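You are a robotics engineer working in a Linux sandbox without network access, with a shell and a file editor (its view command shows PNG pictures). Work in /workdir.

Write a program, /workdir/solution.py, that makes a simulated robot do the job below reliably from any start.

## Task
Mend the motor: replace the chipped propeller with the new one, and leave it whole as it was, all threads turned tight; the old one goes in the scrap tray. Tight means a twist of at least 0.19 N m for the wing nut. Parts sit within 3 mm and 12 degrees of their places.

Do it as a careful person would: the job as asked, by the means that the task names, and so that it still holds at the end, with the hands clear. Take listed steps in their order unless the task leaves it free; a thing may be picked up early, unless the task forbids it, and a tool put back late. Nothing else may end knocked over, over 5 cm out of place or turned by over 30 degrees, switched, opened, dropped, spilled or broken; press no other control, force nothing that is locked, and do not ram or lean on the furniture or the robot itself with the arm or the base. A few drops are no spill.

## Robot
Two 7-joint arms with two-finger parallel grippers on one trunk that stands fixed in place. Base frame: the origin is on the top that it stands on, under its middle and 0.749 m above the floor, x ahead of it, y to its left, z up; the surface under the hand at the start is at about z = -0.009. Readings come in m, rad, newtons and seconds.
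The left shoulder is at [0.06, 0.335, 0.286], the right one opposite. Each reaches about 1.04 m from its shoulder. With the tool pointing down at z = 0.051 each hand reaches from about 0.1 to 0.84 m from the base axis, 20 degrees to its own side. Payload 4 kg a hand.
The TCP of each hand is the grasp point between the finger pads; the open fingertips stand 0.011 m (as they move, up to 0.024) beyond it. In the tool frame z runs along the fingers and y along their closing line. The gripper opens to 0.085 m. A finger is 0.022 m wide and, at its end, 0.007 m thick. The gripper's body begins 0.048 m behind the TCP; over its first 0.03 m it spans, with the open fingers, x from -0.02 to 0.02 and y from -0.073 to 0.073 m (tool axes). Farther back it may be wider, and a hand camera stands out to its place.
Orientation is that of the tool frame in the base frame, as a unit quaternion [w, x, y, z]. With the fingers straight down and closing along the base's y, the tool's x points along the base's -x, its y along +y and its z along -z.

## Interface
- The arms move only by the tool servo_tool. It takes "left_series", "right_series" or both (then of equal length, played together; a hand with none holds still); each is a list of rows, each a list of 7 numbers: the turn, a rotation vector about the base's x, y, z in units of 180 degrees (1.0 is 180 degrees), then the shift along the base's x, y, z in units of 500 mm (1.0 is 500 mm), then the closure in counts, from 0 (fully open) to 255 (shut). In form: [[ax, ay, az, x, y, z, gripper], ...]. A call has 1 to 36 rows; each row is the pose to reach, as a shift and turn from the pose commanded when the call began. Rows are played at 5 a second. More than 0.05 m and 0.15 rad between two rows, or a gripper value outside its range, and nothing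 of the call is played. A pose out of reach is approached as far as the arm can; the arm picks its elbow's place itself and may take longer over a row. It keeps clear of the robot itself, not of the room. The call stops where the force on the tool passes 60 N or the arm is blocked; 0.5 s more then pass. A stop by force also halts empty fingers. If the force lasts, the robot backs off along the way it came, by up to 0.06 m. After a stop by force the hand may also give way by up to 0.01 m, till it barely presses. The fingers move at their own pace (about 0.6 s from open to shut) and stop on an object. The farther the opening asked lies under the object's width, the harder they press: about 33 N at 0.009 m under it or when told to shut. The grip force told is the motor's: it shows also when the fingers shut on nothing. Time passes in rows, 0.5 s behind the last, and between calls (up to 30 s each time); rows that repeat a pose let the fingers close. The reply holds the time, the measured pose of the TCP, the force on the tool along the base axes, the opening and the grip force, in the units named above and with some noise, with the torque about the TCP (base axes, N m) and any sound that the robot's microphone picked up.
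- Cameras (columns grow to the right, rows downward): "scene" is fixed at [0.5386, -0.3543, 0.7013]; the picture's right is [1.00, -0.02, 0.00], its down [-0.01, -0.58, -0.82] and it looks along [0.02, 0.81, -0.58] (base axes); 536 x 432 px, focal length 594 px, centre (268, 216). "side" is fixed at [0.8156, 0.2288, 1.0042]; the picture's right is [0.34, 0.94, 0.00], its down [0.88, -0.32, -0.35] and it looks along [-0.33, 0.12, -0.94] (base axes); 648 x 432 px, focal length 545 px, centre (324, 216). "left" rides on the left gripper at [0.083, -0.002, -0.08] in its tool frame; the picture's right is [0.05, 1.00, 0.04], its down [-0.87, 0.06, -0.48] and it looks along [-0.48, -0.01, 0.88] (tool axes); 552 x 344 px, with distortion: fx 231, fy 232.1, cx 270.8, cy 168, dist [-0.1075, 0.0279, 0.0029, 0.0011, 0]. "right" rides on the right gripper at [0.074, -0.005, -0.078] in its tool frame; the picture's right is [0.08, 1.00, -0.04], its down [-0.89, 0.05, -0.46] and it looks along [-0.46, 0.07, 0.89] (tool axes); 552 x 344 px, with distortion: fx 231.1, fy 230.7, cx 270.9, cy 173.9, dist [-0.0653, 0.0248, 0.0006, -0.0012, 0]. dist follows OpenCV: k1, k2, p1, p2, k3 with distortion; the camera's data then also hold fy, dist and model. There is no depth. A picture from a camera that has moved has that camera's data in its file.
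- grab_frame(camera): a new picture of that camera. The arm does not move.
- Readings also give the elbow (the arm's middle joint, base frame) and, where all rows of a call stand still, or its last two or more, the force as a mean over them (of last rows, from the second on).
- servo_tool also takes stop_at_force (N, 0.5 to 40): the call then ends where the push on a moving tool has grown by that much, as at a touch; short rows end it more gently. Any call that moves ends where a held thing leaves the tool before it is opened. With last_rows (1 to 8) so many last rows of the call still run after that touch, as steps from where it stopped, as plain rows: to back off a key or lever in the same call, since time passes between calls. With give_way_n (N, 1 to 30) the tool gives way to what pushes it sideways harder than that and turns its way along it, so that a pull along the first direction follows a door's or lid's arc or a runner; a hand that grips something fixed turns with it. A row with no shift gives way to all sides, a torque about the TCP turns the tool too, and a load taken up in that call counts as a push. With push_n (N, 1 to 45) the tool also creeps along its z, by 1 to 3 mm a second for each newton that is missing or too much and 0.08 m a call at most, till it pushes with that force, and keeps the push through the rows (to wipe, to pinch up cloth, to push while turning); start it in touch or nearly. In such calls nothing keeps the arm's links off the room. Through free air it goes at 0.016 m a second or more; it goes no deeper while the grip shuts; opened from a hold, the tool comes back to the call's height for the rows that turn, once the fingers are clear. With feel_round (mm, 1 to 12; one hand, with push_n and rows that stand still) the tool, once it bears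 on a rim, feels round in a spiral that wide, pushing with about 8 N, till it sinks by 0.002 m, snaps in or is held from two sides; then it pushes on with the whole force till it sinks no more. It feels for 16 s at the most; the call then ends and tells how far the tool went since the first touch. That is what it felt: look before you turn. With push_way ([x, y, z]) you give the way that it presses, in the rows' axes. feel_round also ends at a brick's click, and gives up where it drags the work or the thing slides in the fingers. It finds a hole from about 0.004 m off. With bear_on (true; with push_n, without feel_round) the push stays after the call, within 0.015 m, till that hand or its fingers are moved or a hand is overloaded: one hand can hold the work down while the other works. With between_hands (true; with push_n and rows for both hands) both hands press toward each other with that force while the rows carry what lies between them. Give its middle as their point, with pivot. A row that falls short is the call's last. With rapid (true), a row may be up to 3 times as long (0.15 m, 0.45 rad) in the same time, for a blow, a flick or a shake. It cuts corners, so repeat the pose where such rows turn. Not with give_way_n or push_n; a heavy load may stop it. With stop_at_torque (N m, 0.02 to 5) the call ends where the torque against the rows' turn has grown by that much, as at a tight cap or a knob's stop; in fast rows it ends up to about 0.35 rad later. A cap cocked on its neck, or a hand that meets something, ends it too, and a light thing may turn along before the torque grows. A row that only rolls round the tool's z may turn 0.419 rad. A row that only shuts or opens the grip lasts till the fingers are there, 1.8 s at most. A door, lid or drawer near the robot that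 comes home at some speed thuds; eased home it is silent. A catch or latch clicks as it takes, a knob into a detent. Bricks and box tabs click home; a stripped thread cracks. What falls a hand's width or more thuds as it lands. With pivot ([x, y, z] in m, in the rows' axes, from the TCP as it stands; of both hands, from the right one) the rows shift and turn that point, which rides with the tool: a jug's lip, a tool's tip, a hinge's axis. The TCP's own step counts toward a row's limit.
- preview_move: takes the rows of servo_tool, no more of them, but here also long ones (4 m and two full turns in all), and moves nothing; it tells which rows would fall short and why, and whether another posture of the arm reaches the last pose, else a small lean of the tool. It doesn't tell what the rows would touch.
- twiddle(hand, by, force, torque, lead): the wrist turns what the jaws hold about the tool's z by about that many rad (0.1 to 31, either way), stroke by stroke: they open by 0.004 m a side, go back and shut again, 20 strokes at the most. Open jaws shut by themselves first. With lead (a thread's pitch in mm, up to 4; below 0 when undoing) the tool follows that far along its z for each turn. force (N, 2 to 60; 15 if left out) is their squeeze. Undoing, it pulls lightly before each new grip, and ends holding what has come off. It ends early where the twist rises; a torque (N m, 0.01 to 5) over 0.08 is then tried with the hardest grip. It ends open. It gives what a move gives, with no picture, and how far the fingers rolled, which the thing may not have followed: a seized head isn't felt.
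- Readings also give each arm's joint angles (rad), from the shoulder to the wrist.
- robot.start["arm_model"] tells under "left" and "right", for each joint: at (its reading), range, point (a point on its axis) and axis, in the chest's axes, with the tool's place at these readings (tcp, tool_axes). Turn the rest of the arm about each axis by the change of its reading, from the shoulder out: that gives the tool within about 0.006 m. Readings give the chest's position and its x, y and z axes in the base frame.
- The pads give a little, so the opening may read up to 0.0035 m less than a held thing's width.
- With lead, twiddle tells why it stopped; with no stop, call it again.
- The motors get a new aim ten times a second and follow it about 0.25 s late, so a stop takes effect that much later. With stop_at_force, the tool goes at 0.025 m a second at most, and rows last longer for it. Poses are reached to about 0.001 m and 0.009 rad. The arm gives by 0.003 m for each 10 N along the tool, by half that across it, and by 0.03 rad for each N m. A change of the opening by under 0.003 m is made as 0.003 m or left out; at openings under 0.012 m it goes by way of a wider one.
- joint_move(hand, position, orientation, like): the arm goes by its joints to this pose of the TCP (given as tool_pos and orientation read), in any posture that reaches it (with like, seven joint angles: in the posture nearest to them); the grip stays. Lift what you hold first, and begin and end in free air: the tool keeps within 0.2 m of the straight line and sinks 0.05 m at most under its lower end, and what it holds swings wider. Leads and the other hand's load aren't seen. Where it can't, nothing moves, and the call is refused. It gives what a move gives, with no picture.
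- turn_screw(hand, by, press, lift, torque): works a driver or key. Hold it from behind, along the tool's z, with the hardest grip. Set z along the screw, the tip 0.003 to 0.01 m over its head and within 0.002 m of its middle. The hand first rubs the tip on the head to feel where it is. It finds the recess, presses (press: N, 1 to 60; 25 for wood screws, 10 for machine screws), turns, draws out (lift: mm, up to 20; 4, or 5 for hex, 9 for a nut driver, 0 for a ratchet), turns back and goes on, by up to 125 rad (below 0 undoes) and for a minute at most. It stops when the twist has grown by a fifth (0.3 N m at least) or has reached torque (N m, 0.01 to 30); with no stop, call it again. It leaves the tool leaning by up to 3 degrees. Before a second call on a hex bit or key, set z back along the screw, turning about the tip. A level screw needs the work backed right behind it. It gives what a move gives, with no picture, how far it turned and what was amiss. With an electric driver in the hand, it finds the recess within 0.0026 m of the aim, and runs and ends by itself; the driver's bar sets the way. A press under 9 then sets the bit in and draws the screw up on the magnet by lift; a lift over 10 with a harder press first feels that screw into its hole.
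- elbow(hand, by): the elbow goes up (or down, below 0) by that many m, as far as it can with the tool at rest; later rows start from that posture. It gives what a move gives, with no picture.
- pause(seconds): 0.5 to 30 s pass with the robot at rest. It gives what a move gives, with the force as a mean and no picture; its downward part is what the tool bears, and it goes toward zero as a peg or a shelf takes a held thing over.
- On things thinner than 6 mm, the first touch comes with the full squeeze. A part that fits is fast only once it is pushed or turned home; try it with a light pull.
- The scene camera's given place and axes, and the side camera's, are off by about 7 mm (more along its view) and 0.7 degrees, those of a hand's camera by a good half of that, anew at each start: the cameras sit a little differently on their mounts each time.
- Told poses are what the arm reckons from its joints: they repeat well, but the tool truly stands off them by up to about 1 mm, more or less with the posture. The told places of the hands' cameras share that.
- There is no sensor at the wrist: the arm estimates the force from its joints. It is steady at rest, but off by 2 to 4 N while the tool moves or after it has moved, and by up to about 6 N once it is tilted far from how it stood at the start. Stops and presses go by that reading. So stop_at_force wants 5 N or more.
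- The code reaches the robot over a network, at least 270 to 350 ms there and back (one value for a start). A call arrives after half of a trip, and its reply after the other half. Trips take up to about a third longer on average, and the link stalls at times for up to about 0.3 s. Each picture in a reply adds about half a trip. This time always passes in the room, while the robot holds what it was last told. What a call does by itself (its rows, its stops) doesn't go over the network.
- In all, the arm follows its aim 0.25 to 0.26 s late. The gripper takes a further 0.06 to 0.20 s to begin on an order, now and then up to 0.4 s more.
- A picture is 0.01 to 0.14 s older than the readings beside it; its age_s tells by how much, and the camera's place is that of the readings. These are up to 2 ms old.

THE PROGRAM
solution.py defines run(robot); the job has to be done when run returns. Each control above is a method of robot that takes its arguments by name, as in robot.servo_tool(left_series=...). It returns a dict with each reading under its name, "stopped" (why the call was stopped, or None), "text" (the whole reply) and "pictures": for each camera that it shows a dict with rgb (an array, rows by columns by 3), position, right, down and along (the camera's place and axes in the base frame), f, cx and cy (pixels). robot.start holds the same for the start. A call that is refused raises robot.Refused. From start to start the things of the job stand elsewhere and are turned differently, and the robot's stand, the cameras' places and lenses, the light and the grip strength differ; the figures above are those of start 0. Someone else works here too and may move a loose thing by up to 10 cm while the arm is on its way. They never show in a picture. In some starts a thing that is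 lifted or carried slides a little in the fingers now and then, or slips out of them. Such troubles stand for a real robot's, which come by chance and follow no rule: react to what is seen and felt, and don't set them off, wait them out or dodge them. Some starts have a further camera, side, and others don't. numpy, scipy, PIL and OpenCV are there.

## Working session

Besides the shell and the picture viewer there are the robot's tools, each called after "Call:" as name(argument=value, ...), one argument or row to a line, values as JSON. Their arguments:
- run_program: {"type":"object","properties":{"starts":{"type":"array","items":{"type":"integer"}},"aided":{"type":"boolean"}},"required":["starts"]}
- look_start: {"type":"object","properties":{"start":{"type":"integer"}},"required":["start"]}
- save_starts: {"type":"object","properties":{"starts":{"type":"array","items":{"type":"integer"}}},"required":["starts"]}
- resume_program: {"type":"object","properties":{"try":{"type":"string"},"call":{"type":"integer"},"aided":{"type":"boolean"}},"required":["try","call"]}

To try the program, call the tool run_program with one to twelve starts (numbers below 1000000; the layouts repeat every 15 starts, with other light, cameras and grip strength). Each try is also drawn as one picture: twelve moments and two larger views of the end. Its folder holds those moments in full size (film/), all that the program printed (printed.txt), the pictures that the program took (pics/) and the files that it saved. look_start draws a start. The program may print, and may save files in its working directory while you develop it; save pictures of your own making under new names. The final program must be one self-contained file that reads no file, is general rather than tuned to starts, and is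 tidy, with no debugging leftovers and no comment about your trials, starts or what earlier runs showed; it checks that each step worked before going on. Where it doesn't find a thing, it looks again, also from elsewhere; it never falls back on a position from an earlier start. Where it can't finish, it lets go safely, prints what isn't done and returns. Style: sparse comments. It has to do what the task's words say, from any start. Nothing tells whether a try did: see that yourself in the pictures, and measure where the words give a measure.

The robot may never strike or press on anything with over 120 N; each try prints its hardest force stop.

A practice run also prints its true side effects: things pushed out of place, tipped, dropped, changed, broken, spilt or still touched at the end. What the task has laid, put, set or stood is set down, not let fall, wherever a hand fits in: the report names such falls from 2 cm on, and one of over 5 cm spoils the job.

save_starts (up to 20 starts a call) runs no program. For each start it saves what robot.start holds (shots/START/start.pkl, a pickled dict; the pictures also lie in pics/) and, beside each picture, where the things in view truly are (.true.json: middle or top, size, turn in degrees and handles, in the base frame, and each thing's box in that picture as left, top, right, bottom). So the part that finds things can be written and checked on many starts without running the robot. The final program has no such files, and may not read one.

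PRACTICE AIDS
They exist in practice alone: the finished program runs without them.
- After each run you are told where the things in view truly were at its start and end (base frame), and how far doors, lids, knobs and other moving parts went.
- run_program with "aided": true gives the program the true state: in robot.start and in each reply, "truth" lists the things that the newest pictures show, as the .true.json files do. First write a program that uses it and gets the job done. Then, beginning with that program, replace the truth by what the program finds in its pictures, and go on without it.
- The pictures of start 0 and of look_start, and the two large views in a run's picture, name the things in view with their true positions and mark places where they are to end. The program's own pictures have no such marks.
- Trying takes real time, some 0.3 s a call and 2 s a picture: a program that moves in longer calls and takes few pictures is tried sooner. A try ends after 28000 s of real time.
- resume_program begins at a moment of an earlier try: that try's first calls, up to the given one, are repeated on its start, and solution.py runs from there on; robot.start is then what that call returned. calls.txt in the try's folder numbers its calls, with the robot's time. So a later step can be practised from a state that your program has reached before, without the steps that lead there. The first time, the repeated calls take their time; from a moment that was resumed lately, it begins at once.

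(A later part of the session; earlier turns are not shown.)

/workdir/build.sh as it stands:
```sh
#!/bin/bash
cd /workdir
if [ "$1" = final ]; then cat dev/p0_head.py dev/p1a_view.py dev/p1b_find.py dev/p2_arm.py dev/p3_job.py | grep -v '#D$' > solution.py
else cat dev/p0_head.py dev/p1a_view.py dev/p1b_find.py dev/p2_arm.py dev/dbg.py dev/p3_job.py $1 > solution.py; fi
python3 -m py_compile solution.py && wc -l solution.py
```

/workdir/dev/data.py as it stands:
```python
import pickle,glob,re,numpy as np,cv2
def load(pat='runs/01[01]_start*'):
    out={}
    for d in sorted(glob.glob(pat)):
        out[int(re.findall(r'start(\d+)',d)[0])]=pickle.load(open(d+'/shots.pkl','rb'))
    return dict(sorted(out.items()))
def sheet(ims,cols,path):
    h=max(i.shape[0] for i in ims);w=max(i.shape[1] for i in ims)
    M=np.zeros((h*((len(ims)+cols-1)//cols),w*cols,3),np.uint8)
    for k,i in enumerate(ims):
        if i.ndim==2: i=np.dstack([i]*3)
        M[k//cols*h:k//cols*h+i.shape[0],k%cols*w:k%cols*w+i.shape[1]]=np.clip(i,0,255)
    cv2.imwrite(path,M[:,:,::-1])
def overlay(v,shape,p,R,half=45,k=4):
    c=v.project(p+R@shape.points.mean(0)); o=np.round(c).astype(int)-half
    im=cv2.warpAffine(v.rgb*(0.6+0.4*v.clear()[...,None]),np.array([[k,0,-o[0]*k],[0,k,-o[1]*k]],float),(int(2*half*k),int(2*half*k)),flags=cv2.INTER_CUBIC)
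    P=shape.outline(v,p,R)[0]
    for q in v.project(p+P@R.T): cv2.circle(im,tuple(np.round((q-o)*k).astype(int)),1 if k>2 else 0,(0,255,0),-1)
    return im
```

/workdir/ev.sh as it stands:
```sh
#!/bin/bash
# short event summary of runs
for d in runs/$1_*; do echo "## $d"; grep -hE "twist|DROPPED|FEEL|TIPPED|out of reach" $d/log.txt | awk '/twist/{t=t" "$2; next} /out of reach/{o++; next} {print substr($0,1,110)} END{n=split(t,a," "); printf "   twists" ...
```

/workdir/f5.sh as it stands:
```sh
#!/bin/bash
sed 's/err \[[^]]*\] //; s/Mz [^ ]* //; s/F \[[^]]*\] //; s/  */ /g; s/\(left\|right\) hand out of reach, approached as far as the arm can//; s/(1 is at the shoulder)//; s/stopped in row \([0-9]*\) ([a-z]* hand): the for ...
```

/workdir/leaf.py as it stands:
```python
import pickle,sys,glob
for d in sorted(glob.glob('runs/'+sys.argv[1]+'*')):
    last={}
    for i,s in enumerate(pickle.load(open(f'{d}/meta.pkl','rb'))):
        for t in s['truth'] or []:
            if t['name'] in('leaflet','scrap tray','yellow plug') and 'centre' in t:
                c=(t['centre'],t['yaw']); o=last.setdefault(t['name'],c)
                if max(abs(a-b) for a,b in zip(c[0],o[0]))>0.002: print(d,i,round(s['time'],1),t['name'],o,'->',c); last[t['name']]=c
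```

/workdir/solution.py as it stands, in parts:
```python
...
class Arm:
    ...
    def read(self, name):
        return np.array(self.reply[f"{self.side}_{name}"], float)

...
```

Call:
resume_program(
  try="049_start365",
  call=107,
  aided=true,
)

```text
start 365: the program ran to its end; ended at 289 s after 32 calls; force stops 0; side effects: none; picture: runs/050_start365/film.png
truly, at the start (base frame, m): new propeller middle [0.423, 0.225, 0.012], turned -171.0 degrees; zinc anode washer middle [0.467, 0.446, 0.104], turned 52.0 degrees; wing nut middle [0.467, 0.446, 0.119], turned 52.0 degrees; chipped propeller middle [0.467, 0.446, 0.082], turned 52.0 degrees; scrap tray top [0.595, 0.593, -0.001], turned 60.0 degrees; leaflet middle [0.231, 0.627, 0.128], turned 38.0 degrees; scrap tray middle [0.595, 0.593, 0.006], turned 60.0 degrees
truly, at the end (base frame, m): new propeller middle [0.423, 0.225, 0.012], turned -171.0 degrees; zinc anode washer middle [0.467, 0.446, 0.104], turned 52.0 degrees; wing nut middle [0.558, 0.305, 0.006], turned -88.0 degrees; chipped propeller middle [0.467, 0.446, 0.082], turned 52.0 degrees; scrap tray top [0.595, 0.593, -0.001], turned 60.0 degrees; scrap tray middle [0.595, 0.593, 0.006], turned 60.0 degrees
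OK wing nut
```

Call:
resume_program(
  try="049_start367",
  call=175,
  aided=true,
)

```text
start 367: the program ran to its end; ended at 483 s after 47 calls; force stops 0; side effects: none; picture: runs/051_start367/film.png
truly, at the start (base frame, m): new propeller middle [0.492, 0.188, 0.012], turned -152.0 degrees; zinc anode washer middle [0.468, 0.384, 0.104], turned 47.0 degrees; wing nut middle [0.468, 0.384, 0.119], turned 47.0 degrees; chipped propeller middle [0.468, 0.384, 0.082], turned 47.0 degrees; scrap tray top [0.585, 0.554, -0.001], turned 60.0 degrees; leaflet middle [0.315, 0.633, 0.128], turned 57.0 degrees; yellow plug middle [0.071, 0.143, 0.003], turned 106.0 degrees; scrap tray middle [0.585, 0.554, 0.006], turned 60.0 degrees
truly, at the end (base frame, m): new propeller middle [0.489, 0.184, 0.012], turned -149.0 degrees; zinc anode washer middle [0.468, 0.384, 0.104], turned 48.0 degrees; wing nut middle [0.338, 0.235, 0.006], turned 149.0 degrees; chipped propeller middle [0.468, 0.384, 0.082], turned 48.0 degrees; scrap tray top [0.585, 0.554, -0.001], turned 60.0 degrees; yellow plug middle [0.071, 0.143, 0.003], turned 106.0 degrees
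OK wing nut
```

Call:
resume_program(
  try="049_start366",
  call=112,
  aided=true,
)

```text
start 366: the program ran to its end; ended at 317 s after 32 calls; force stops 0; side effects: none; picture: runs/052_start366/film.png
truly, at the start (base frame, m): new propeller middle [0.244, -0.323, 0.016], turned 113.0 degrees; zinc anode washer middle [0.209, -0.601, 0.108], turned -88.0 degrees; wing nut middle [0.209, -0.601, 0.126], turned -119.0 degrees; chipped propeller middle [0.209, -0.601, 0.086], turned -88.0 degrees; scrap tray top [0.214, -0.81, 0.002], turned -96.0 degrees; yellow plug middle [0.396, -0.124, 0.007], turned -134.0 degrees; scrap tray middle [0.214, -0.81, 0.01], turned -96.0 degrees
truly, at the end (base frame, m): new propeller middle [0.241, -0.318, 0.016], turned 117.0 degrees; zinc anode washer middle [0.209, -0.601, 0.108], turned -88.0 degrees; wing nut middle [0.323, -0.475, 0.009], turned 176.0 degrees; chipped propeller middle [0.209, -0.601, 0.086], turned -88.0 degrees; scrap tray top [0.214, -0.81, 0.002], turned -96.0 degrees; leaflet middle [0.487, -0.519, 0.132], turned -95.0 degrees
OK wing nut
```

Call:
resume_program(
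  try="049_start362",
  call=298,
  aided=true,
)

```text
start 362: the program ran to its end; ended at 799 s after 61 calls; force stops 0; side effects: none; picture: runs/053_start362/film.png
truly, at the start (base frame, m): new propeller middle [0.257, 0.358, 0.008], turned 137.0 degrees; zinc anode washer middle [0.467, 0.462, 0.1], turned 50.0 degrees; wing nut middle [0.467, 0.462, 0.118], turned -19.0 degrees; chipped propeller middle [0.467, 0.462, 0.078], turned 50.0 degrees; scrap tray top [0.575, 0.6, -0.005], turned 31.0 degrees; scrap tray middle [0.575, 0.6, 0.002], turned 31.0 degrees; leaflet middle [0.225, 0.701, 0.124], turned 56.0 degrees
truly, at the end (base frame, m): new propeller middle [0.257, 0.358, 0.008], turned 137.0 degrees; zinc anode washer middle [0.467, 0.462, 0.1], turned 50.0 degrees; wing nut middle [0.558, 0.327, 0.002], turned 137.0 degrees; chipped propeller middle [0.467, 0.462, 0.078], turned 50.0 degrees; scrap tray top [0.575, 0.6, -0.005], turned 31.0 degrees; scrap tray middle [0.575, 0.6, 0.002], turned 31.0 degrees
The wing nut is not where it should be; looking for it.
The wing nut is not where it should be; looking for it.
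OK wing nut
```

```bash
cd /workdir && cat runs/052_start366/log.txt | ./f5.sh 170 | head -40
```

```text
 go t=242.8 p [ 0.3076 -0.4781 0.1819] yaw 89.9 roll -1.03 lean [36.9 2.4] open 0.06 
part_in wing nut #2 [ 0.297 -0.407 0.0073] yaw 46.5 tilt 20.4 score 0.45 ERR [-1. 2. -1.7] yaw 12.5 tilt 90
part_in wing nut #2 [ 0.298 -0.4086 0.0106] yaw 36.2 tilt 93.2 score 0.70 ERR [-0. 0.4 1.6] yaw 2.2 tilt 90
STATE park_wing nut t=275.3 [-0.909 -0.009 -0.574 2.176 -0.003 0.97 1.927]
== take wing nut
 go t=281.0 p [ 0.2981 -0.4087 0.1813] yaw 125.1 roll -0.64 lean [-0.3 -0.1] open 0.068 
again wing nut #3 [ 0.2965 -0.4066 0.0084] yaw 30.1 tilt 75.7 score 0.69 ERR [-1.5 2.4 -0.6] yaw -3.9 tilt 90
 reach t=283.9 p [ 0.2963 -0.4063 0.0752] yaw 124.2 roll -0.66 lean [-0.1 -0.1] open 0.068 
again wing nut #4 [ 0.2951 -0.4036 0.0057] yaw 32.2 tilt 69.2 score 0.53 ERR [-2.9 5.4 -3.3] yaw -1.8 tilt 90
 reach t=287.8 p [ 0.2955 -0.4034 0.0175] yaw 127.2 roll -0.62 lean [-0.4 -0.2] open 0.068 
again wing nut #5 [ 0.2948 -0.4027 0.0066] yaw 36.8 tilt 66.3 score 0.41 ERR [-3.2 6.3 -2.4] yaw 2.8 tilt 90
 eased t=292.3 p [ 0.2942 -0.4033 0.0207] yaw 131.7 roll -0.54 lean [-0.2 -0.2] open 0.0448 
 closed t=293.3 p [ 0.2944 -0.403 0.021 ] yaw 131.7 roll -0.54 lean [-0.2 -0.2] open 0.0448 
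 go t=295.1 p [ 0.2944 -0.4027 0.0762] yaw 131.7 roll -0.54 lean [-0.2 -0.2] open 0.0448 
== put wing nut
 go t=297.4 p [ 0.2943 -0.4033 0.1815] yaw 131.7 roll -0.54 lean [-0.2 -0.2] open 0.0448 
 go t=300.0 p [ 0.3236 -0.4767 0.1811] yaw 90.2 roll -1.06 lean [2.8 0.2] open 0.0448 
spot [ 0.324 -0.476 -0. ] clear 0.06020797289396148 valid 1.0 0.0
 go t=303.1 p [ 0.3234 -0.4768 0.0569] yaw 90.3 roll -1.06 lean [2.8 0.2] open 0.0448 
regard wing nut #7 [ 0.3227 -0.4814 0.0437] yaw -178.8 tilt 90.3 score 0.69 ERR [-1.3 0.6 -1.3] yaw 9.2 tilt 87
 shift [5.2 0.7 1.4] turn [ 8.2 -0. -1.3] TIPPED
 go t=305.2 p [ 0.3259 -0.4715 0.0529] yaw 89.2 roll -1.10 lean [2.8 8.1] open 0.0448 
 go t=308.8 p [ 0.3258 -0.4718 0.025 ] yaw 89.1 roll -1.10 lean [2.8 7.9] open 0.0448 TOUCH 14
 go t=312.7 p [ 0.3259 -0.4717 0.182 ] yaw 89.1 roll -1.10 lean [2.8 7.9] open 0.06 
again wing nut #8 [ 0.3229 -0.4738 0.0106] yaw 177.9 tilt 94.4 score 0.64 ERR [-0.1 1.2 1.6] yaw 1.9 tilt 90
```

View /workdir/runs/052_start366/film.png

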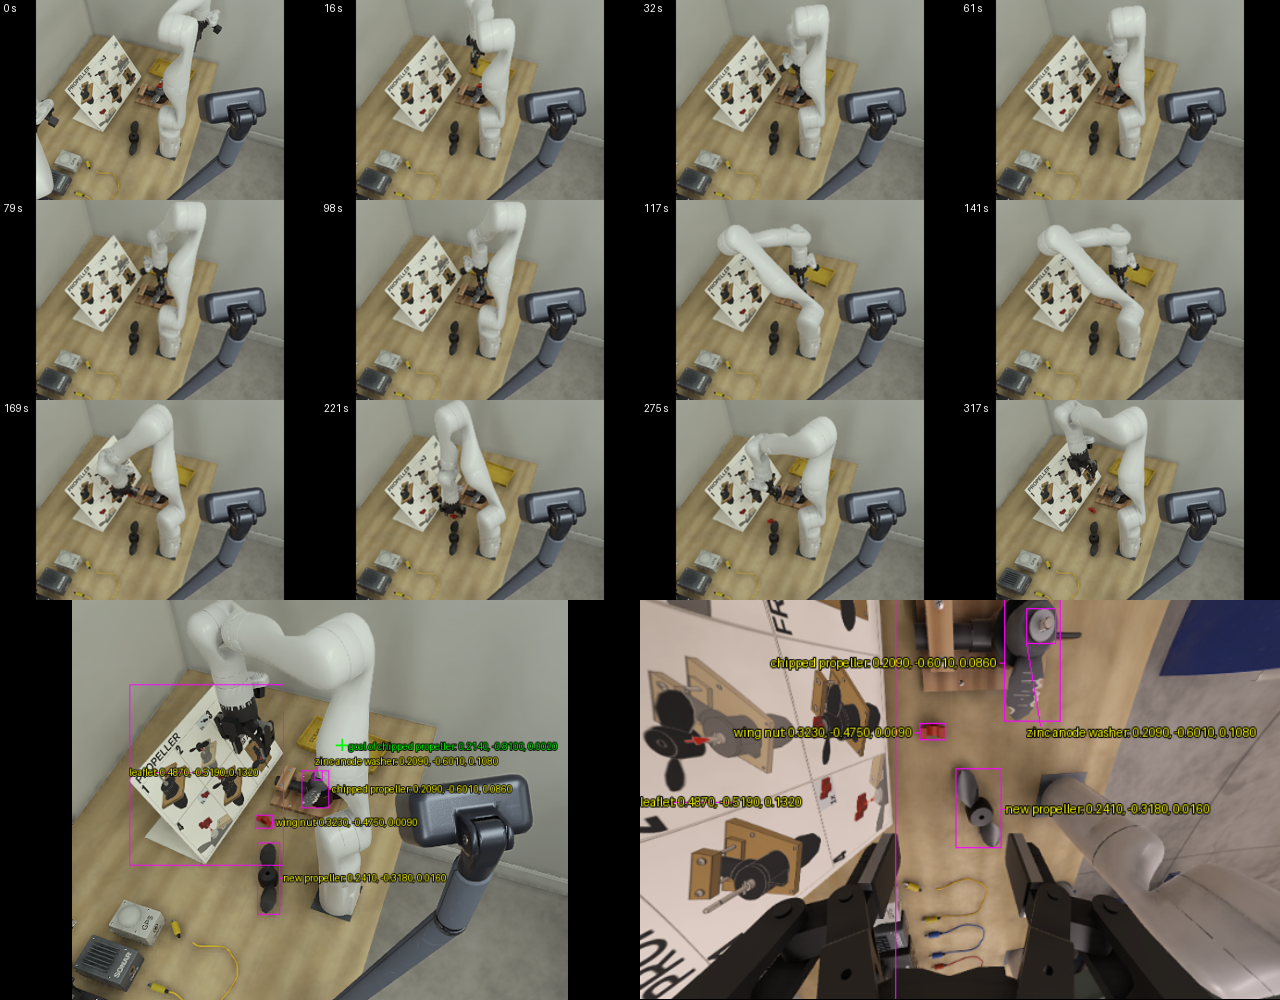

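```bash
cd /workdir && ./build.sh final && awk 'length>120{print FILENAME": "FNR": "length}' solution.py; python3 -m pyflakes solution.py 2>&1 | head; python3 - <<'EOF'
import ast,re
src=open('/workdir/solution.py').read()
t=ast.parse(src)
names=set()
for n in ast.walk(t):
    if isinstance(n,(ast.FunctionDef,ast.ClassDef)): names.add(n.name)
    if isinstance(n,ast.Attribute) and isinstance(n.ctx,ast.Store): names.add(n.attr)
for n in t.body:
    if isinstance(n,ast.Assign):
        for x in ast.walk(n):
            if isinstance(x,ast.Name) and isinstance(x.ctx,ast.Store): names.add(x.id)
for n in sorted(names):
    c=len(re.findall(r'\b'+n+r'\b',src))
    if c<2: print('unused',n)
for f in ast.walk(t):
    if isinstance(f,ast.FunctionDef):
        st={x.id for x in ast.walk(f) if isinstance(x,ast.Name) and isinstance(x.ctx,ast.Store)}|{a.arg for a in f.args.args}
        ld={x.id for x in ast.walk(f) if isinstance(x,ast.Name) and isinstance(x.ctx,ast.Load)}
        if st-ld-{'_'}: print(f.name,st-ld-{'_'})
EOF
grep -n "log(\|show(\|saw(\|keep(\|shot(\|truth\|open(" solution.py; python3 leaf.py 049 | head; ./build.sh
```

```text
1404 solution.py
python3.13: No module named pyflakes
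unused __str__
red_spots {'count'}
__str__ {'self'}
grip_wings {'attempt'}
143:    return np.log((rgb[..., 0] + 12) / (np.maximum(rgb[..., 1], 0.8 * rgb[..., 2]) + 12))
474:    logs = np.log(cv2.GaussianBlur(image, (0, 0), 0.8) + 12)
1486 solution.py
```

Call:
run_program(
  starts=[378,379,380,381,382,383,384,385,386,387,388,389],
  aided=true,
)

```text
start 378: the program ran to its end; ended at 587 s after 284 calls; force stops 0; side effects: none; picture: runs/054_start378/film.png
truly, at the start (base frame, m): new propeller middle [0.281, 0.29, 0.011], turned -41.0 degrees; zinc anode washer middle [0.5, 0.37, 0.103], turned 44.0 degrees; wing nut middle [0.5, 0.37, 0.118], turned 44.0 degrees; chipped propeller middle [0.5, 0.37, 0.081], turned 44.0 degrees; scrap tray top [0.621, 0.512, -0.002], turned 33.0 degrees; leaflet middle [0.36, 0.656, 0.127], turned 31.0 degrees
truly, at the end (base frame, m): new propeller middle [0.501, 0.37, 0.081], turned 45.0 degrees; zinc anode washer middle [0.5, 0.37, 0.103], turned 36.0 degrees; wing nut middle [0.5, 0.37, 0.118], turned -137.0 degrees; chipped propeller middle [0.622, 0.512, 0.015], turned -57.0 degrees; scrap tray top [0.622, 0.512, -0.002], turned 33.0 degrees; scrap tray middle [0.622, 0.512, 0.005], turned 33.0 degrees; leaflet middle [0.36, 0.656, 0.127], turned 31.0 degrees
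The propeller is replaced and the wing nut is tight.

start 379: the program ran to its end; ended at 577 s after 282 calls; force stops 0; side effects: none; picture: runs/054_start379/film.png
truly, at the start (base frame, m): new propeller middle [0.478, 0.155, 0.01], turned -42.0 degrees; zinc anode washer middle [0.531, 0.378, 0.101], turned 43.0 degrees; wing nut middle [0.531, 0.378, 0.117], turned -139.0 degrees; chipped propeller middle [0.531, 0.378, 0.08], turned 43.0 degrees; scrap tray top [0.667, 0.496, -0.004], turned 50.0 degrees; leaflet middle [0.368, 0.677, 0.126], turned 45.0 degrees; yellow plug middle [0.111, 0.157, 0.001], turned 62.0 degrees
truly, at the end (base frame, m): new propeller middle [0.531, 0.379, 0.08], turned 43.0 degrees; zinc anode washer middle [0.531, 0.378, 0.101], turned -9.0 degrees; wing nut middle [0.531, 0.378, 0.117], turned -138.0 degrees; chipped propeller middle [0.666, 0.496, 0.014], turned -40.0 degrees; scrap tray top [0.667, 0.496, -0.004], turned 50.0 degrees; scrap tray middle [0.667, 0.496, 0.004], turned 50.0 degrees; leaflet middle [0.368, 0.677, 0.126], turned 45.0 degrees
The propeller is replaced and the wing nut is tight.

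start 380: the program ran to its end; ended at 579 s after 285 calls; force stops 0; side effects: none; picture: runs/054_start380/film.png
truly, at the start (base frame, m): new propeller middle [0.423, 0.225, 0.012], turned -171.0 degrees; zinc anode washer middle [0.467, 0.446, 0.104], turned 52.0 degrees; wing nut middle [0.467, 0.446, 0.119], turned 52.0 degrees; chipped propeller middle [0.467, 0.446, 0.082], turned 52.0 degrees; scrap tray top [0.595, 0.594, -0.001], turned 60.0 degrees; leaflet middle [0.231, 0.627, 0.128], turned 38.0 degrees; scrap tray middle [0.595, 0.594, 0.006], turned 60.0 degrees
truly, at the end (base frame, m): new propeller middle [0.468, 0.446, 0.082], turned -128.0 degrees; zinc anode washer middle [0.467, 0.446, 0.104], turned 65.0 degrees; wing nut middle [0.467, 0.446, 0.119], turned -127.0 degrees; chipped propeller middle [0.595, 0.593, 0.016], turned -30.0 degrees; scrap tray top [0.595, 0.594, -0.001], turned 60.0 degrees; scrap tray middle [0.595, 0.594, 0.006], turned 60.0 degrees; leaflet middle [0.231, 0.627, 0.128], turned 38.0 degrees
The new propeller is not where it should be; looking for it.
The propeller is replaced and the wing nut is tight.

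start 381: the program ran to its end; ended at 552 s after 277 calls; force stops 0; side effects: none; picture: runs/054_start381/film.png
truly, at the start (base frame, m): new propeller middle [0.244, -0.322, 0.016], turned 113.0 degrees; zinc anode washer middle [0.209, -0.601, 0.108], turned -88.0 degrees; wing nut middle [0.209, -0.601, 0.126], turned -119.0 degrees; chipped propeller middle [0.209, -0.601, 0.086], turned -88.0 degrees; scrap tray top [0.214, -0.81, 0.002], turned -96.0 degrees; yellow plug middle [0.396, -0.123, 0.007], turned -133.0 degrees; scrap tray middle [0.214, -0.81, 0.01], turned -96.0 degrees
truly, at the end (base frame, m): new propeller middle [0.209, -0.601, 0.086], turned 92.0 degrees; zinc anode washer middle [0.209, -0.602, 0.108], turned -166.0 degrees; wing nut middle [0.209, -0.601, 0.123], turned -89.0 degrees; chipped propeller middle [0.218, -0.81, 0.02], turned -7.0 degrees; scrap tray top [0.214, -0.81, 0.002], turned -96.0 degrees; scrap tray middle [0.214, -0.81, 0.01], turned -96.0 degrees; leaflet middle [0.487, -0.519, 0.132], turned -95.0 degrees
The propeller is replaced and the wing nut is tight.

start 382: the program ran to its end; ended at 578 s after 282 calls; force stops 0; side effects: none; picture: runs/054_start382/film.png
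truly, at the start (base frame, m): new propeller middle [0.492, 0.188, 0.012], turned -152.0 degrees; zinc anode washer middle [0.468, 0.384, 0.104], turned 47.0 degrees; wing nut middle [0.468, 0.384, 0.119], turned 47.0 degrees; chipped propeller middle [0.468, 0.384, 0.082], turned 47.0 degrees; scrap tray top [0.585, 0.554, -0.001], turned 60.0 degrees; leaflet middle [0.315, 0.633, 0.128], turned 57.0 degrees; scrap tray middle [0.585, 0.554, 0.006], turned 60.0 degrees
truly, at the end (base frame, m): new propeller middle [0.467, 0.383, 0.082], turned -133.0 degrees; zinc anode washer middle [0.467, 0.385, 0.104], turned 46.0 degrees; wing nut middle [0.468, 0.384, 0.119], turned -150.0 degrees; chipped propeller middle [0.581, 0.552, 0.016], turned -30.0 degrees; scrap tray top [0.585, 0.554, -0.001], turned 60.0 degrees; scrap tray middle [0.585, 0.554, 0.006], turned 60.0 degrees; leaflet middle [0.315, 0.633, 0.128], turned 57.0 degrees
The propeller is replaced and the wing nut is tight.

start 383: the program ran to its end; ended at 533 s after 261 calls; force stops 0; side effects: none; picture: runs/054_start383/film.png
truly, at the start (base frame, m): new propeller middle [0.339, 0.211, 0.009], turned 15.0 degrees; zinc anode washer middle [0.498, 0.416, 0.1], turned 48.0 degrees; wing nut middle [0.498, 0.416, 0.118], turned -72.0 degrees; chipped propeller middle [0.498, 0.416, 0.079], turned 48.0 degrees; scrap tray top [0.606, 0.558, -0.005], turned 53.0 degrees; leaflet middle [0.209, 0.585, 0.124], turned 54.0 degrees; scrap tray middle [0.606, 0.558, 0.003], turned 53.0 degrees
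truly, at the end (base frame, m): new propeller middle [0.499, 0.416, 0.079], turned 48.0 degrees; zinc anode washer middle [0.499, 0.415, 0.1], turned 40.0 degrees; wing nut middle [0.498, 0.416, 0.115], turned -148.0 degrees; chipped propeller middle [0.606, 0.557, 0.013], turned -37.0 degrees; scrap tray top [0.606, 0.558, -0.005], turned 53.0 degrees; scrap tray middle [0.606, 0.558, 0.003], turned 53.0 degrees
The propeller is replaced and the wing nut is tight.

start 384: the program ran to its end; ended at 602 s after 278 calls; force stops 0; side effects: none; picture: runs/054_start384/film.png
truly, at the start (base frame, m): new propeller middle [0.247, 0.198, 0.012], turned 92.0 degrees; zinc anode washer middle [0.437, 0.33, 0.104], turned 47.0 degrees; wing nut middle [0.437, 0.33, 0.121], turned 86.0 degrees; chipped propeller middle [0.437, 0.33, 0.082], turned 47.0 degrees; scrap tray top [0.554, 0.49, -0.001], turned 31.0 degrees; leaflet middle [0.228, 0.601, 0.128], turned 30.0 degrees; scrap tray middle [0.554, 0.49, 0.006], turned 31.0 degrees
truly, at the end (base frame, m): new propeller middle [0.437, 0.33, 0.082], turned -133.0 degrees; zinc anode washer middle [0.437, 0.33, 0.104], turned 60.0 degrees; wing nut middle [0.437, 0.33, 0.119], turned -134.0 degrees; chipped propeller middle [0.553, 0.492, 0.016], turned 121.0 degrees; scrap tray top [0.554, 0.49, -0.001], turned 31.0 degrees; scrap tray middle [0.554, 0.49, 0.006], turned 31.0 degrees; leaflet middle [0.228, 0.601, 0.128], turned 30.0 degrees
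The washer is not where it should be; looking for it.
The propeller is replaced and the wing nut is tight.

start 385: the program ran to its end; ended at 565 s after 280 calls; force stops 0; side effects: none; picture: runs/054_start385/film.png
truly, at the start (base frame, m): new propeller middle [0.252, 0.343, 0.007], turned -7.0 degrees; zinc anode washer middle [0.484, 0.414, 0.099], turned 49.0 degrees; wing nut middle [0.484, 0.414, 0.114], turned 49.0 degrees; chipped propeller middle [0.484, 0.414, 0.077], turned 49.0 degrees; scrap tray top [0.604, 0.547, -0.006], turned 43.0 degrees; leaflet middle [0.36, 0.69, 0.123], turned 52.0 degrees; scrap tray middle [0.604, 0.547, 0.001], turned 43.0 degrees
truly, at the end (base frame, m): new propeller middle [0.484, 0.414, 0.077], turned 49.0 degrees; zinc anode washer middle [0.484, 0.414, 0.099], turned 26.0 degrees; wing nut middle [0.484, 0.414, 0.114], turned -133.0 degrees; chipped propeller middle [0.604, 0.547, 0.011], turned -47.0 degrees; scrap tray top [0.604, 0.547, -0.006], turned 43.0 degrees; scrap tray middle [0.604, 0.547, 0.001], turned 43.0 degrees; leaflet middle [0.36, 0.69, 0.123], turned 52.0 degrees
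The propeller is replaced and the wing nut is tight.

start 386: the program ran to its end; ended at 637 s after 276 calls; force stops 0; side effects: none; picture: runs/054_start386/film.png
truly, at the start (base frame, m): new propeller middle [0.158, -0.123, 0.015], turned 176.0 degrees; zinc anode washer middle [0.23, -0.372, 0.107], turned -84.0 degrees; wing nut middle [0.23, -0.372, 0.122], turned -84.0 degrees; chipped propeller middle [0.23, -0.372, 0.085], turned -84.0 degrees; scrap tray top [0.275, -0.565, 0.002], turned -93.0 degrees; leaflet middle [0.516, -0.246, 0.131], turned -80.0 degrees; yellow plug middle [0.367, 0.099, 0.006], turned -104.0 degrees; scrap tray middle [0.275, -0.565, 0.009], turned -93.0 degrees
truly, at the end (base frame, m): new propeller middle [0.231, -0.373, 0.085], turned 96.0 degrees; zinc anode washer middle [0.231, -0.372, 0.107], turned -70.0 degrees; wing nut middle [0.23, -0.372, 0.122], turned -85.0 degrees; chipped propeller middle [0.275, -0.563, 0.019], turned -3.0 degrees; scrap tray top [0.275, -0.565, 0.002], turned -93.0 degrees; scrap tray middle [0.275, -0.565, 0.009], turned -93.0 degrees
The propeller is replaced and the wing nut is tight.

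start 387: the program ran to its end; ended at 380 s after 174 calls; force stops 0; side effects: none; picture: runs/054_start387/film.png
truly, at the start (base frame, m): new propeller middle [0.289, 0.248, 0.011], turned -62.0 degrees; zinc anode washer middle [0.429, 0.416, 0.103], turned 51.0 degrees; wing nut middle [0.429, 0.416, 0.12], turned -42.0 degrees; chipped propeller middle [0.429, 0.416, 0.081], turned 51.0 degrees; scrap tray top [0.548, 0.584, -0.003], turned 38.0 degrees; leaflet middle [0.175, 0.644, 0.127], turned 49.0 degrees; scrap tray middle [0.548, 0.584, 0.005], turned 38.0 degrees
truly, at the end (base frame, m): new propeller middle [0.289, 0.248, 0.011], turned -62.0 degrees; zinc anode washer middle [0.534, 0.287, -0.001], turned 91.0 degrees; wing nut middle [0.449, 0.256, 0.005], turned 90.0 degrees; chipped propeller middle [0.304, 0.036, 0.011], turned -30.0 degrees; scrap tray top [0.548, 0.584, -0.003], turned 38.0 degrees
Stopped: the chipped propeller could not be set down in the tray. Not done: scrap the chipped propeller, fit the new propeller, fit the washer, screw the wing nut tight, check the scrap tray.

start 388: the program ran to its end; ended at 636 s after 311 calls; force stops 0; side effects: none; picture: runs/054_start388/film.png
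truly, at the start (base frame, m): new propeller middle [0.35, 0.271, 0.008], turned -32.0 degrees; zinc anode washer middle [0.512, 0.374, 0.1], turned 45.0 degrees; wing nut middle [0.512, 0.374, 0.115], turned 45.0 degrees; chipped propeller middle [0.512, 0.374, 0.078], turned 45.0 degrees; scrap tray top [0.64, 0.497, -0.005], turned 52.0 degrees; leaflet middle [0.309, 0.563, 0.124], turned 50.0 degrees
truly, at the end (base frame, m): new propeller middle [0.513, 0.374, 0.078], turned 45.0 degrees; zinc anode washer middle [0.513, 0.375, 0.1], turned 71.0 degrees; wing nut middle [0.512, 0.374, 0.115], turned -136.0 degrees; chipped propeller middle [0.638, 0.497, 0.012], turned -38.0 degrees; scrap tray top [0.64, 0.497, -0.005], turned 52.0 degrees; scrap tray middle [0.64, 0.497, 0.002], turned 52.0 degrees; leaflet middle [0.309, 0.563, 0.124], turned 50.0 degrees
The new propeller is not where it should be; looking for it.
The washer is not where it should be; looking for it.
The propeller is replaced and the wing nut is tight.

start 389: the program ran to its end; ended at 588 s after 284 calls; force stops 0; side effects: none; picture: runs/054_start389/film.png
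truly, at the start (base frame, m): new propeller middle [0.305, 0.239, 0.01], turned 150.0 degrees; zinc anode washer middle [0.523, 0.398, 0.101], turned 44.0 degrees; wing nut middle [0.523, 0.398, 0.117], turned 44.0 degrees; chipped propeller middle [0.523, 0.398, 0.08], turned 44.0 degrees; scrap tray top [0.664, 0.549, -0.004], turned 52.0 degrees; leaflet middle [0.288, 0.587, 0.125], turned 35.0 degrees
truly, at the end (base frame, m): new propeller middle [0.524, 0.398, 0.08], turned -135.0 degrees; zinc anode washer middle [0.524, 0.399, 0.101], turned -4.0 degrees; wing nut middle [0.523, 0.398, 0.117], turned -136.0 degrees; chipped propeller middle [0.662, 0.548, 0.014], turned -38.0 degrees; scrap tray top [0.664, 0.549, -0.004], turned 52.0 degrees; scrap tray middle [0.664, 0.549, 0.004], turned 52.0 degrees; leaflet middle [0.288, 0.587, 0.125], turned 35.0 degrees
The washer is not where it should be; looking for it.
The propeller is replaced and the wing nut is tight.
```

```bash
cd /workdir && grep -n "scrap tray" runs/054_start387/log.txt | ./f5.sh; sed -n '/== take chipped/,$p' runs/054_start387/log.txt | ./f5.sh 180 | head -40; ./ev.sh 054
```

```text
9:tray_in scrap tray #7 [0.2369 0.6667 0.0056] yaw 138.5 tilt 0.0 score 0.57 ERR [-311.1 82.7 0.6] yaw -79.5 tilt 0
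12:cal scrap tray #7 [0.2369 0.6667 0.0056] yaw 138.5 tilt 0.0 score 0.57 ERR [-311.1 82.7 0.6] yaw -79.5 tilt 0
106:tray scrap tray #22 [0.2322 0.6695 0.0056] yaw 136.3 tilt 0.0 score 0.10 ERR [-315.8 85.5 0.6] yaw -81.7 tilt 0
107:tray_in scrap tray #25 [0.3235 0.6425 0.0056] yaw 145.4 tilt 0.0 score 0.15 ERR [-224.5 58.5 0.6] yaw -72.6 tilt 0
108:tray_in scrap tray #28 [0.3261 0.6373 0.0056] yaw 144.8 tilt 0.0 score 0.15 ERR [-221.9 53.3 8.6] yaw -73.2 tilt None
109:tray_in scrap tray #31 [0.2101 0.7084 0.0056] yaw 140.0 tilt 0.0 score 0.40 ERR [-337.9 124.4 0.6] yaw -78.0 tilt 0
111:tray scrap tray #32 [0.2052 0.7146 0.0056] yaw 139.1 tilt 0.0 score 0.16 ERR [-342.8 130.6 0.6] yaw -78.9 tilt 0
112:tray_in scrap tray #35 [0.211 0.7016 0.0056] yaw 139.4 tilt 0.0 score 0.23 ERR [-337. 117.6 0.6] yaw -78.6 tilt 0
114:tray scrap tray #36 [0.214 0.7059 0.0056] yaw 142.2 tilt 0.0 score 0.04 ERR [-334. 121.9 0.6] yaw -75.8 tilt 0
115:tray_in scrap tray #39 [0.2096 0.7031 0.0056] yaw 139.5 tilt 0.0 score 0.23 ERR [-338.4 119.1 0.6] yaw -78.5 tilt 0
117:tray scrap tray #40 [0.2138 0.7075 0.0056] yaw 141.3 tilt 0.0 score 0.04 ERR [-334.2 123.5 0.6] yaw -76.7 tilt 0
118:tray_in scrap tray #43 [0.2093 0.7014 0.0056] yaw 139.3 tilt 0.0 score 0.24 ERR [-338.7 117.4 0.6] yaw -78.7 tilt 0
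== take chipped propeller
 go t=216.7 p [0.4284 0.4164 0.177 ] yaw -144.5 roll 0.39 lean [-0.2 -0.1] open 0.0748 
 go t=219.1 p [0.4284 0.4161 0.1174] yaw -144.5 roll 0.39 lean [-0.1 0.1] open 0.0748 
 go t=221.5 p [0.4289 0.4161 0.0922] yaw -144.5 roll 0.39 lean [-0.1 0.1] open 0.0748 
 closed t=223.6 p [0.4291 0.416 0.0925] yaw -144.5 roll 0.39 lean [-0.1 0.1] open 0.05 
 go t=228.1 p [0.4287 0.4163 0.1765] yaw -144.5 roll 0.39 lean [-0.1 0.1] open 0.05 
== put chipped propeller
 go t=231.7 p [0.2364 0.6667 0.1768] yaw -146.2 roll -0.50 lean [-0.1 0.2] open 0.05 
tray scrap tray #22 [0.2322 0.6695 0.0056] yaw 136.3 tilt 0.0 score 0.10 ERR [-315.8 85.5 0.6] yaw -81.7 tilt 0
tray_in scrap tray #25 [0.3235 0.6425 0.0056] yaw 145.4 tilt 0.0 score 0.15 ERR [-224.5 58.5 0.6] yaw -72.6 tilt 0
tray_in scrap tray #28 [0.3261 0.6373 0.0056] yaw 144.8 tilt 0.0 score 0.15 ERR [-221.9 53.3 8.6] yaw -73.2 tilt None
tray_in scrap tray #31 [0.2101 0.7084 0.0056] yaw 140.0 tilt 0.0 score 0.40 ERR [-337.9 124.4 0.6] yaw -78.0 tilt 0
 go t=287.1 p [0.2099 0.7086 0.1777] yaw -145.0 roll -0.58 lean [0. 0.] open 0.0503 
tray scrap tray #32 [0.2052 0.7146 0.0056] yaw 139.1 tilt 0.0 score 0.16 ERR [-342.8 130.6 0.6] yaw -78.9 tilt 0
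tray_in scrap tray #35 [0.211 0.7016 0.0056] yaw 139.4 tilt 0.0 score 0.23 ERR [-337. 117.6 0.6] yaw -78.6 tilt 0
 go t=311.3 p [0.2108 0.7014 0.1761] yaw -145.4 roll -0.58 lean [-0.1 -0. ] open 0.0503 
tray scrap tray #36 [0.214 0.7059 0.0056] yaw 142.2 tilt 0.0 score 0.04 ERR [-334. 121.9 0.6] yaw -75.8 tilt 0
tray_in scrap tray #39 [0.2096 0.7031 0.0056] yaw 139.5 tilt 0.0 score 0.23 ERR [-338.4 119.1 0.6] yaw -78.5 tilt 0
 go t=335.1 p [0.2091 0.7028 0.1766] yaw -145.4 roll -0.59 lean [0.1 0.1] open 0.0503 
tray scrap tray #40 [0.2138 0.7075 0.0056] yaw 141.3 tilt 0.0 score 0.04 ERR [-334.2 123.5 0.6] yaw -76.7 tilt 0
tray_in scrap tray #43 [0.2093 0.7014 0.0056] yaw 139.3 tilt 0.0 score 0.24 ERR [-338.7 117.4 0.6] yaw -78.7 tilt 0
 go t=356.4 p [0.2075 0.7006 0.1768] yaw 8.4 roll 2.10 lean [0.2 0.1] open 0.0503 
 go t=363.8 p [0.3034 0.0362 0.1762] yaw 135.0 roll 0.09 lean [ 0.1 -0. ] open 0.0503 
spot [ 0.304 0.036 -0.005] clear 0.10111874208078342 valid 0.049586776859504134 0.0
 go t=366.7 p [0.3039 0.0363 0.0578] yaw 135.0 roll 0.09 lean [ 0.1 -0. ] open 0.0503 
regard chipped propeller #45 [0.3037 0.0367 0.0472] yaw -29.6 tilt 8.7 score 0.73 ERR [-0.3 -0.3 0.2] yaw -0.6 tilt 9
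 shift [-0.4 -0.1 -0.4] turn [-0.1 8.8 -0.3] TIPPED
 go t=368.9 p [0.305 0.0351 0.0524] yaw 134.5 roll 0.09 lean [6.3 6.1] open 0.0503 
 go t=372.7 p [0.3052 0.0343 0.0221] yaw 134.4 roll 0.09 lean [6.3 5.9] open 0.0503 TOUCH 15
 go t=376.6 p [0.3049 0.034 0.1769] yaw 134.5 roll 0.09 lean [6.3 5.8] open 0.0689 
## runs/054_start378
   twists 0.28 0.42 0.28 0.71  oor 0
   worked 0 mounted: 0.47 0.53  seat: 0.6 0.2,0.8 -0.4, minagain 0.56 0.59  minnut 0.71 minregard 0.55
## runs/054_start379
   twists 0.02 0.38 0.44 0.71  oor 0
   worked 3 mounted: 0.64 0.71 0.60  seat: 0.6 0.8,6.9 6.8,1.0 0.7, minagain 0.61 0.62  minnut 0.66 minregard 0.59
## runs/054_start380
   twists 0.03 0.09 0.04 0.36  oor 0
   worked 1 mounted: 0.68 0.55  seat: 0.4 0.6,1.8 0.7, minagain 0.01 0.51  minnut 0.68 minregard 0.60
## runs/054_start381
   twists 0.3 0.37 0.4 0.58  oor 0
   worked 2 mounted: 0.63 0.75 0.67  seat: 0.1 -0.1,5.9 6.4,-0.3 0.3, minagain 0.58 0.66  minnut 0.78 minregard 0.63
## runs/054_start382
   twists 0.24 0.4 0.55 0.72  oor 0
   worked 1 mounted: 0.61 0.66  seat: -0.5 -0.6,-0.3 -0.8, minagain 0.57 0.65  minnut 0.74 minregard 0.59
## runs/054_start383
   twists 0.08 -0.04 0.42 0.54  oor 0
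   worked 4 mounted: 0.60 0.55  seat: -0.0 0.9,0.6 -2.7, minagain 0.58 0.66  minnut 0.74 minregard 0.58
## runs/054_start384
   twists 0.03 -0.03 0.31 0.61  oor 0
   worked 0 mounted: 0.69 0.57  seat: -0.1 -0.2,0.3 -0.1, minagain 0.04 0.56  minnut 0.72 minregard 0.65
## runs/054_start385
   twists 0.35 0.31 0.51 0.62  oor 0
   worked 2 mounted: 0.55 0.62  seat: 0.4 -0.3,0.0 0.0, minagain 0.59 0.63  minnut 0.76 minregard 0.58
## runs/054_start386
   twists -0.05 0.04 0.32 0.62  oor 0
   worked 1 mounted: 0.46 0.71  seat: 0.3 0.2,-0.1 -0.0, minagain 0.57 0.60  minnut 0.73 minregard 0.38
## runs/054_start387
   shift [-0.4 -0.1 -0.4] turn [-0.1  8.8 -0.3] TIPPED
   twists      oor 0
   worked 0 mounted:  seat:  minagain 0.79 0.87  minnut 0.86 minregard 0.73
## runs/054_start388
   DROPPED t=312.5 p [0.349  0.2713 0.1229] err [0. 0. 0.] yaw 133.1 roll -0.62 lean [-0.1  0. ] F [ 0.8  3.1 
   DROPPED t=398.2 p [0.6023 0.2406 0.1735] err [0. 0. 0.] yaw 171.7 roll 0.02 lean [0.  0.1] F [ 1.6  1.3 -2.
   twists 0.0 0.36 0.28 0.61  oor 0
   worked 2 mounted: 0.58 0.57  seat: 0.6 0.9,0.3 1.0, minagain 0.53 0.53  minnut 0.71 minregard 0.49
## runs/054_start389
   twists 0.05 0.0 0.07 0.6  oor 0
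   worked 1 mounted: 0.60 0.56  seat: -0.2 -0.1,0.7 0.4, minagain 0.03 0.53  minnut 0.70 minregard 0.58
```

```bash
cd /workdir && ls runs/054_start387/pics | head -20; cat mont.py; grep -h "^tray_in\|^cal scrap" runs/0[0-5]*/log.txt | grep "^cal" | awk '{for(i=1;i<=NF;i++) if($i=="score") print $(i+1)}' | sort -n | tr '\n' ' '
```

```text
000_left.json
000_left.png
000_right.json
000_right.png
000_scene.json
000_scene.png
000_side.json
000_side.png
010_left.json
010_left.png
013_left.json
013_left.png
016_left.json
016_left.png
018_left.json
018_left.png
021_left.json
021_left.png
023_left.json
023_left.png
import sys
from PIL import Image
out=sys.argv[1]; cols=int(sys.argv[2]); sc=float(sys.argv[3]); fs=sys.argv[4:]
crop=None
if fs[0].startswith('crop='): crop=tuple(map(int,fs[0][5:].split(','))); fs=fs[1:]
ims=[Image.open(f).convert('RGB') for f in fs]
if crop: ims=[i.crop(crop) for i in ims]
ims=[i.resize((int(i.width*sc),int(i.height*sc)),Image.BICUBIC) for i in ims]
w=max(i.width for i in ims);h=max(i.height for i in ims)
M=Image.new('RGB',(cols*w,h*((len(ims)+cols-1)//cols)))
for i,im in enumerate(ims): M.paste(im,((i%cols)*w,(i//cols)*h))
M.save(out)
0.40 0.45 0.45 0.47 0.48 0.49 0.51 0.52 0.52 0.53 0.53 0.53 0.53 0.53 0.54 0.54 0.54 0.54 0.54 0.55 0.55 0.55 0.55 0.55 0.55 0.56 0.56 0.56 0.56 0.56 0.57 0.57 0.57 0.57 0.57 0.57 0.57 0.57 0.57 0.58 0.58 0.58 0.58 0.58 0.58 0.58 0.58 0.59 0.59 0.59 0.59 0.59 0.60 0.60 0.60 0.60 0.61 0.61 0.61 0.61 0.61 0.62 0.62 0.62 0.62 0.62 0.63 0.63 0.63 0.63 0.63 0.64 0.64 0.64 0.64 0.64 0.65 0.65 0.65 0.65 0.65 0.65 0.65 0.66 0.66 0.66 0.66 0.66 0.67 0.67 0.67 0.68 0.68 0.68 0.68 0.68 0.69 0.69 0.70 0.70 0.70 0.70 0.70 0.70 0.71 0.71 0.71 0.72 0.72 0.72 0.72 0.72 0.73 0.73 0.73 0.73 0.73 0.74 0.74 0.74 0.74 0.74 0.74 0.75 0.76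 0.76 0.76 0.76 0.76 0.76 0.77 0.77 0.78 0.78 0.78 0.80 
```

```bash
cd /workdir && python3 mont.py v/m.png 2 1 runs/054_start387/pics/{010,013,016}_left.png runs/054_start387/pics/000_scene.png; cat dev/t_reg.py; cat dev/base.py
```

```text
from base import *
import re
from multiprocessing import Pool
S={'wing nut':NUT,'washer':WASHER,'new propeller':PROPELLER,'chipped propeller':PROPELLER}
def one(d):
    M=shots(d); L=open(d+'/log.txt').read().split('\n'); out=[]
    for i,l in enumerate(L):
        m=re.match(r'regard (.*) #(\d+) \[([^\]]*)\] yaw (\S+)',l)
        if not m: continue
        name=m.group(1); s=M[int(m.group(2))]; v=view(s); t=s['T'].get({'washer':'zinc anode washer'}.get(name,name))
        if not t or t['tilt']>5: continue
        sh,tu=[np.array(x.split(),float) for x in re.findall(r'\[([^\]]*)\]',L[i+1])]
        held=Pose(np.array(m.group(3).split(),float)-s['R']@sh/1e3,rz(np.radians(float(m.group(4))+tu[2])))
        a=best_fit(S[name],[v],[Pose(held.p-z*UP,held.R@rz(y)) for z in (0,0.004) for y in (0,-0.13,0.13)],np.array([0.00015,0.00015,0.004,1e-5,1e-5,0.2]))
        b=best_fit(S[name],[v],[Pose(a.p+s['R']@[x,0,0],turn(tip*s['R'][:,1])@a.R) for x in (-0.004,0,0.004) for tip in (-0.25,0,0.25)],IN_HAND,s['R'])
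        e=lambda f:(f.p-t['centre'])@s['R']*1e3
        out.append((name,d[5:],e(held),e(a),e(b),a.score,b.score,np.degrees(wrap(yaw_of(a)-np.radians(t['yaw']),PI)),np.degrees(wrap(yaw_of(held)-np.radians(t['yaw']),PI)),s['opening'],np.degrees(wrap(split(s['R'])[0]-np.radians(t['yaw']),PI))))
    return out
R=sum(Pool(8).map(one,sorted(glob.glob('runs/01[689]_*'))),[])
for n in S:
    r=[x for x in R if x[0]==n]; print(n,len(r))
    for k,t in ((2,'held'),(3,'slid'),(4,'free')):
        E=np.array([x[k] for x in r]); print('  ',t,'mean',E.mean(0).round(2),'sd',E.std(0).round(2),'max',abs(E).max(0).round(1))
    print('   score min %.2f'%min(x[5] for x in r),'gain',np.sort([x[6]-x[5] for x in r])[-4:].round(2),'yaw err',np.sort([abs(x[7]) for x in r])[-3:].round(1))
    if 'prop' in n: print('   ',[(round(x[10]),round(x[9]*1e3,1),round(x[8])) for x in r])
import os; os.environ['OMP_NUM_THREADS']='1'; os.environ['OPENBLAS_NUM_THREADS']='1'
import sys,json,time; sys.path.insert(0,'dev')
from data import *
for _f in ['p0_head','p1a_view','p1b_find','p2_arm']: exec(compile(open(f'dev/{_f}.py').read(),f'dev/{_f}.py','exec'))
np.set_printoptions(suppress=True,linewidth=200)
from PIL import Image
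def shots(d):
    M=pickle.load(open(d+'/meta.pkl','rb'))
    fs=[f for f in sorted(glob.glob(d+'/pics/*.png'),key=lambda f:int(os.path.basename(f).split('_')[0])) if not os.path.basename(f).startswith('000')][-len(M):]
    for m,f in zip(M,fs): m['file']=f; m['T']={t['name']:t for t in m['truth'] or [] if 'centre' in t}
    return M
def view(m):
    pic=json.load(open(m['file'][:-3]+'json')); pic['rgb']=np.array(Image.open(m['file']).convert('RGB'))
    return View(pic,m['fix'],finger_boxes(m['p'],m['R'],m['opening']))
```

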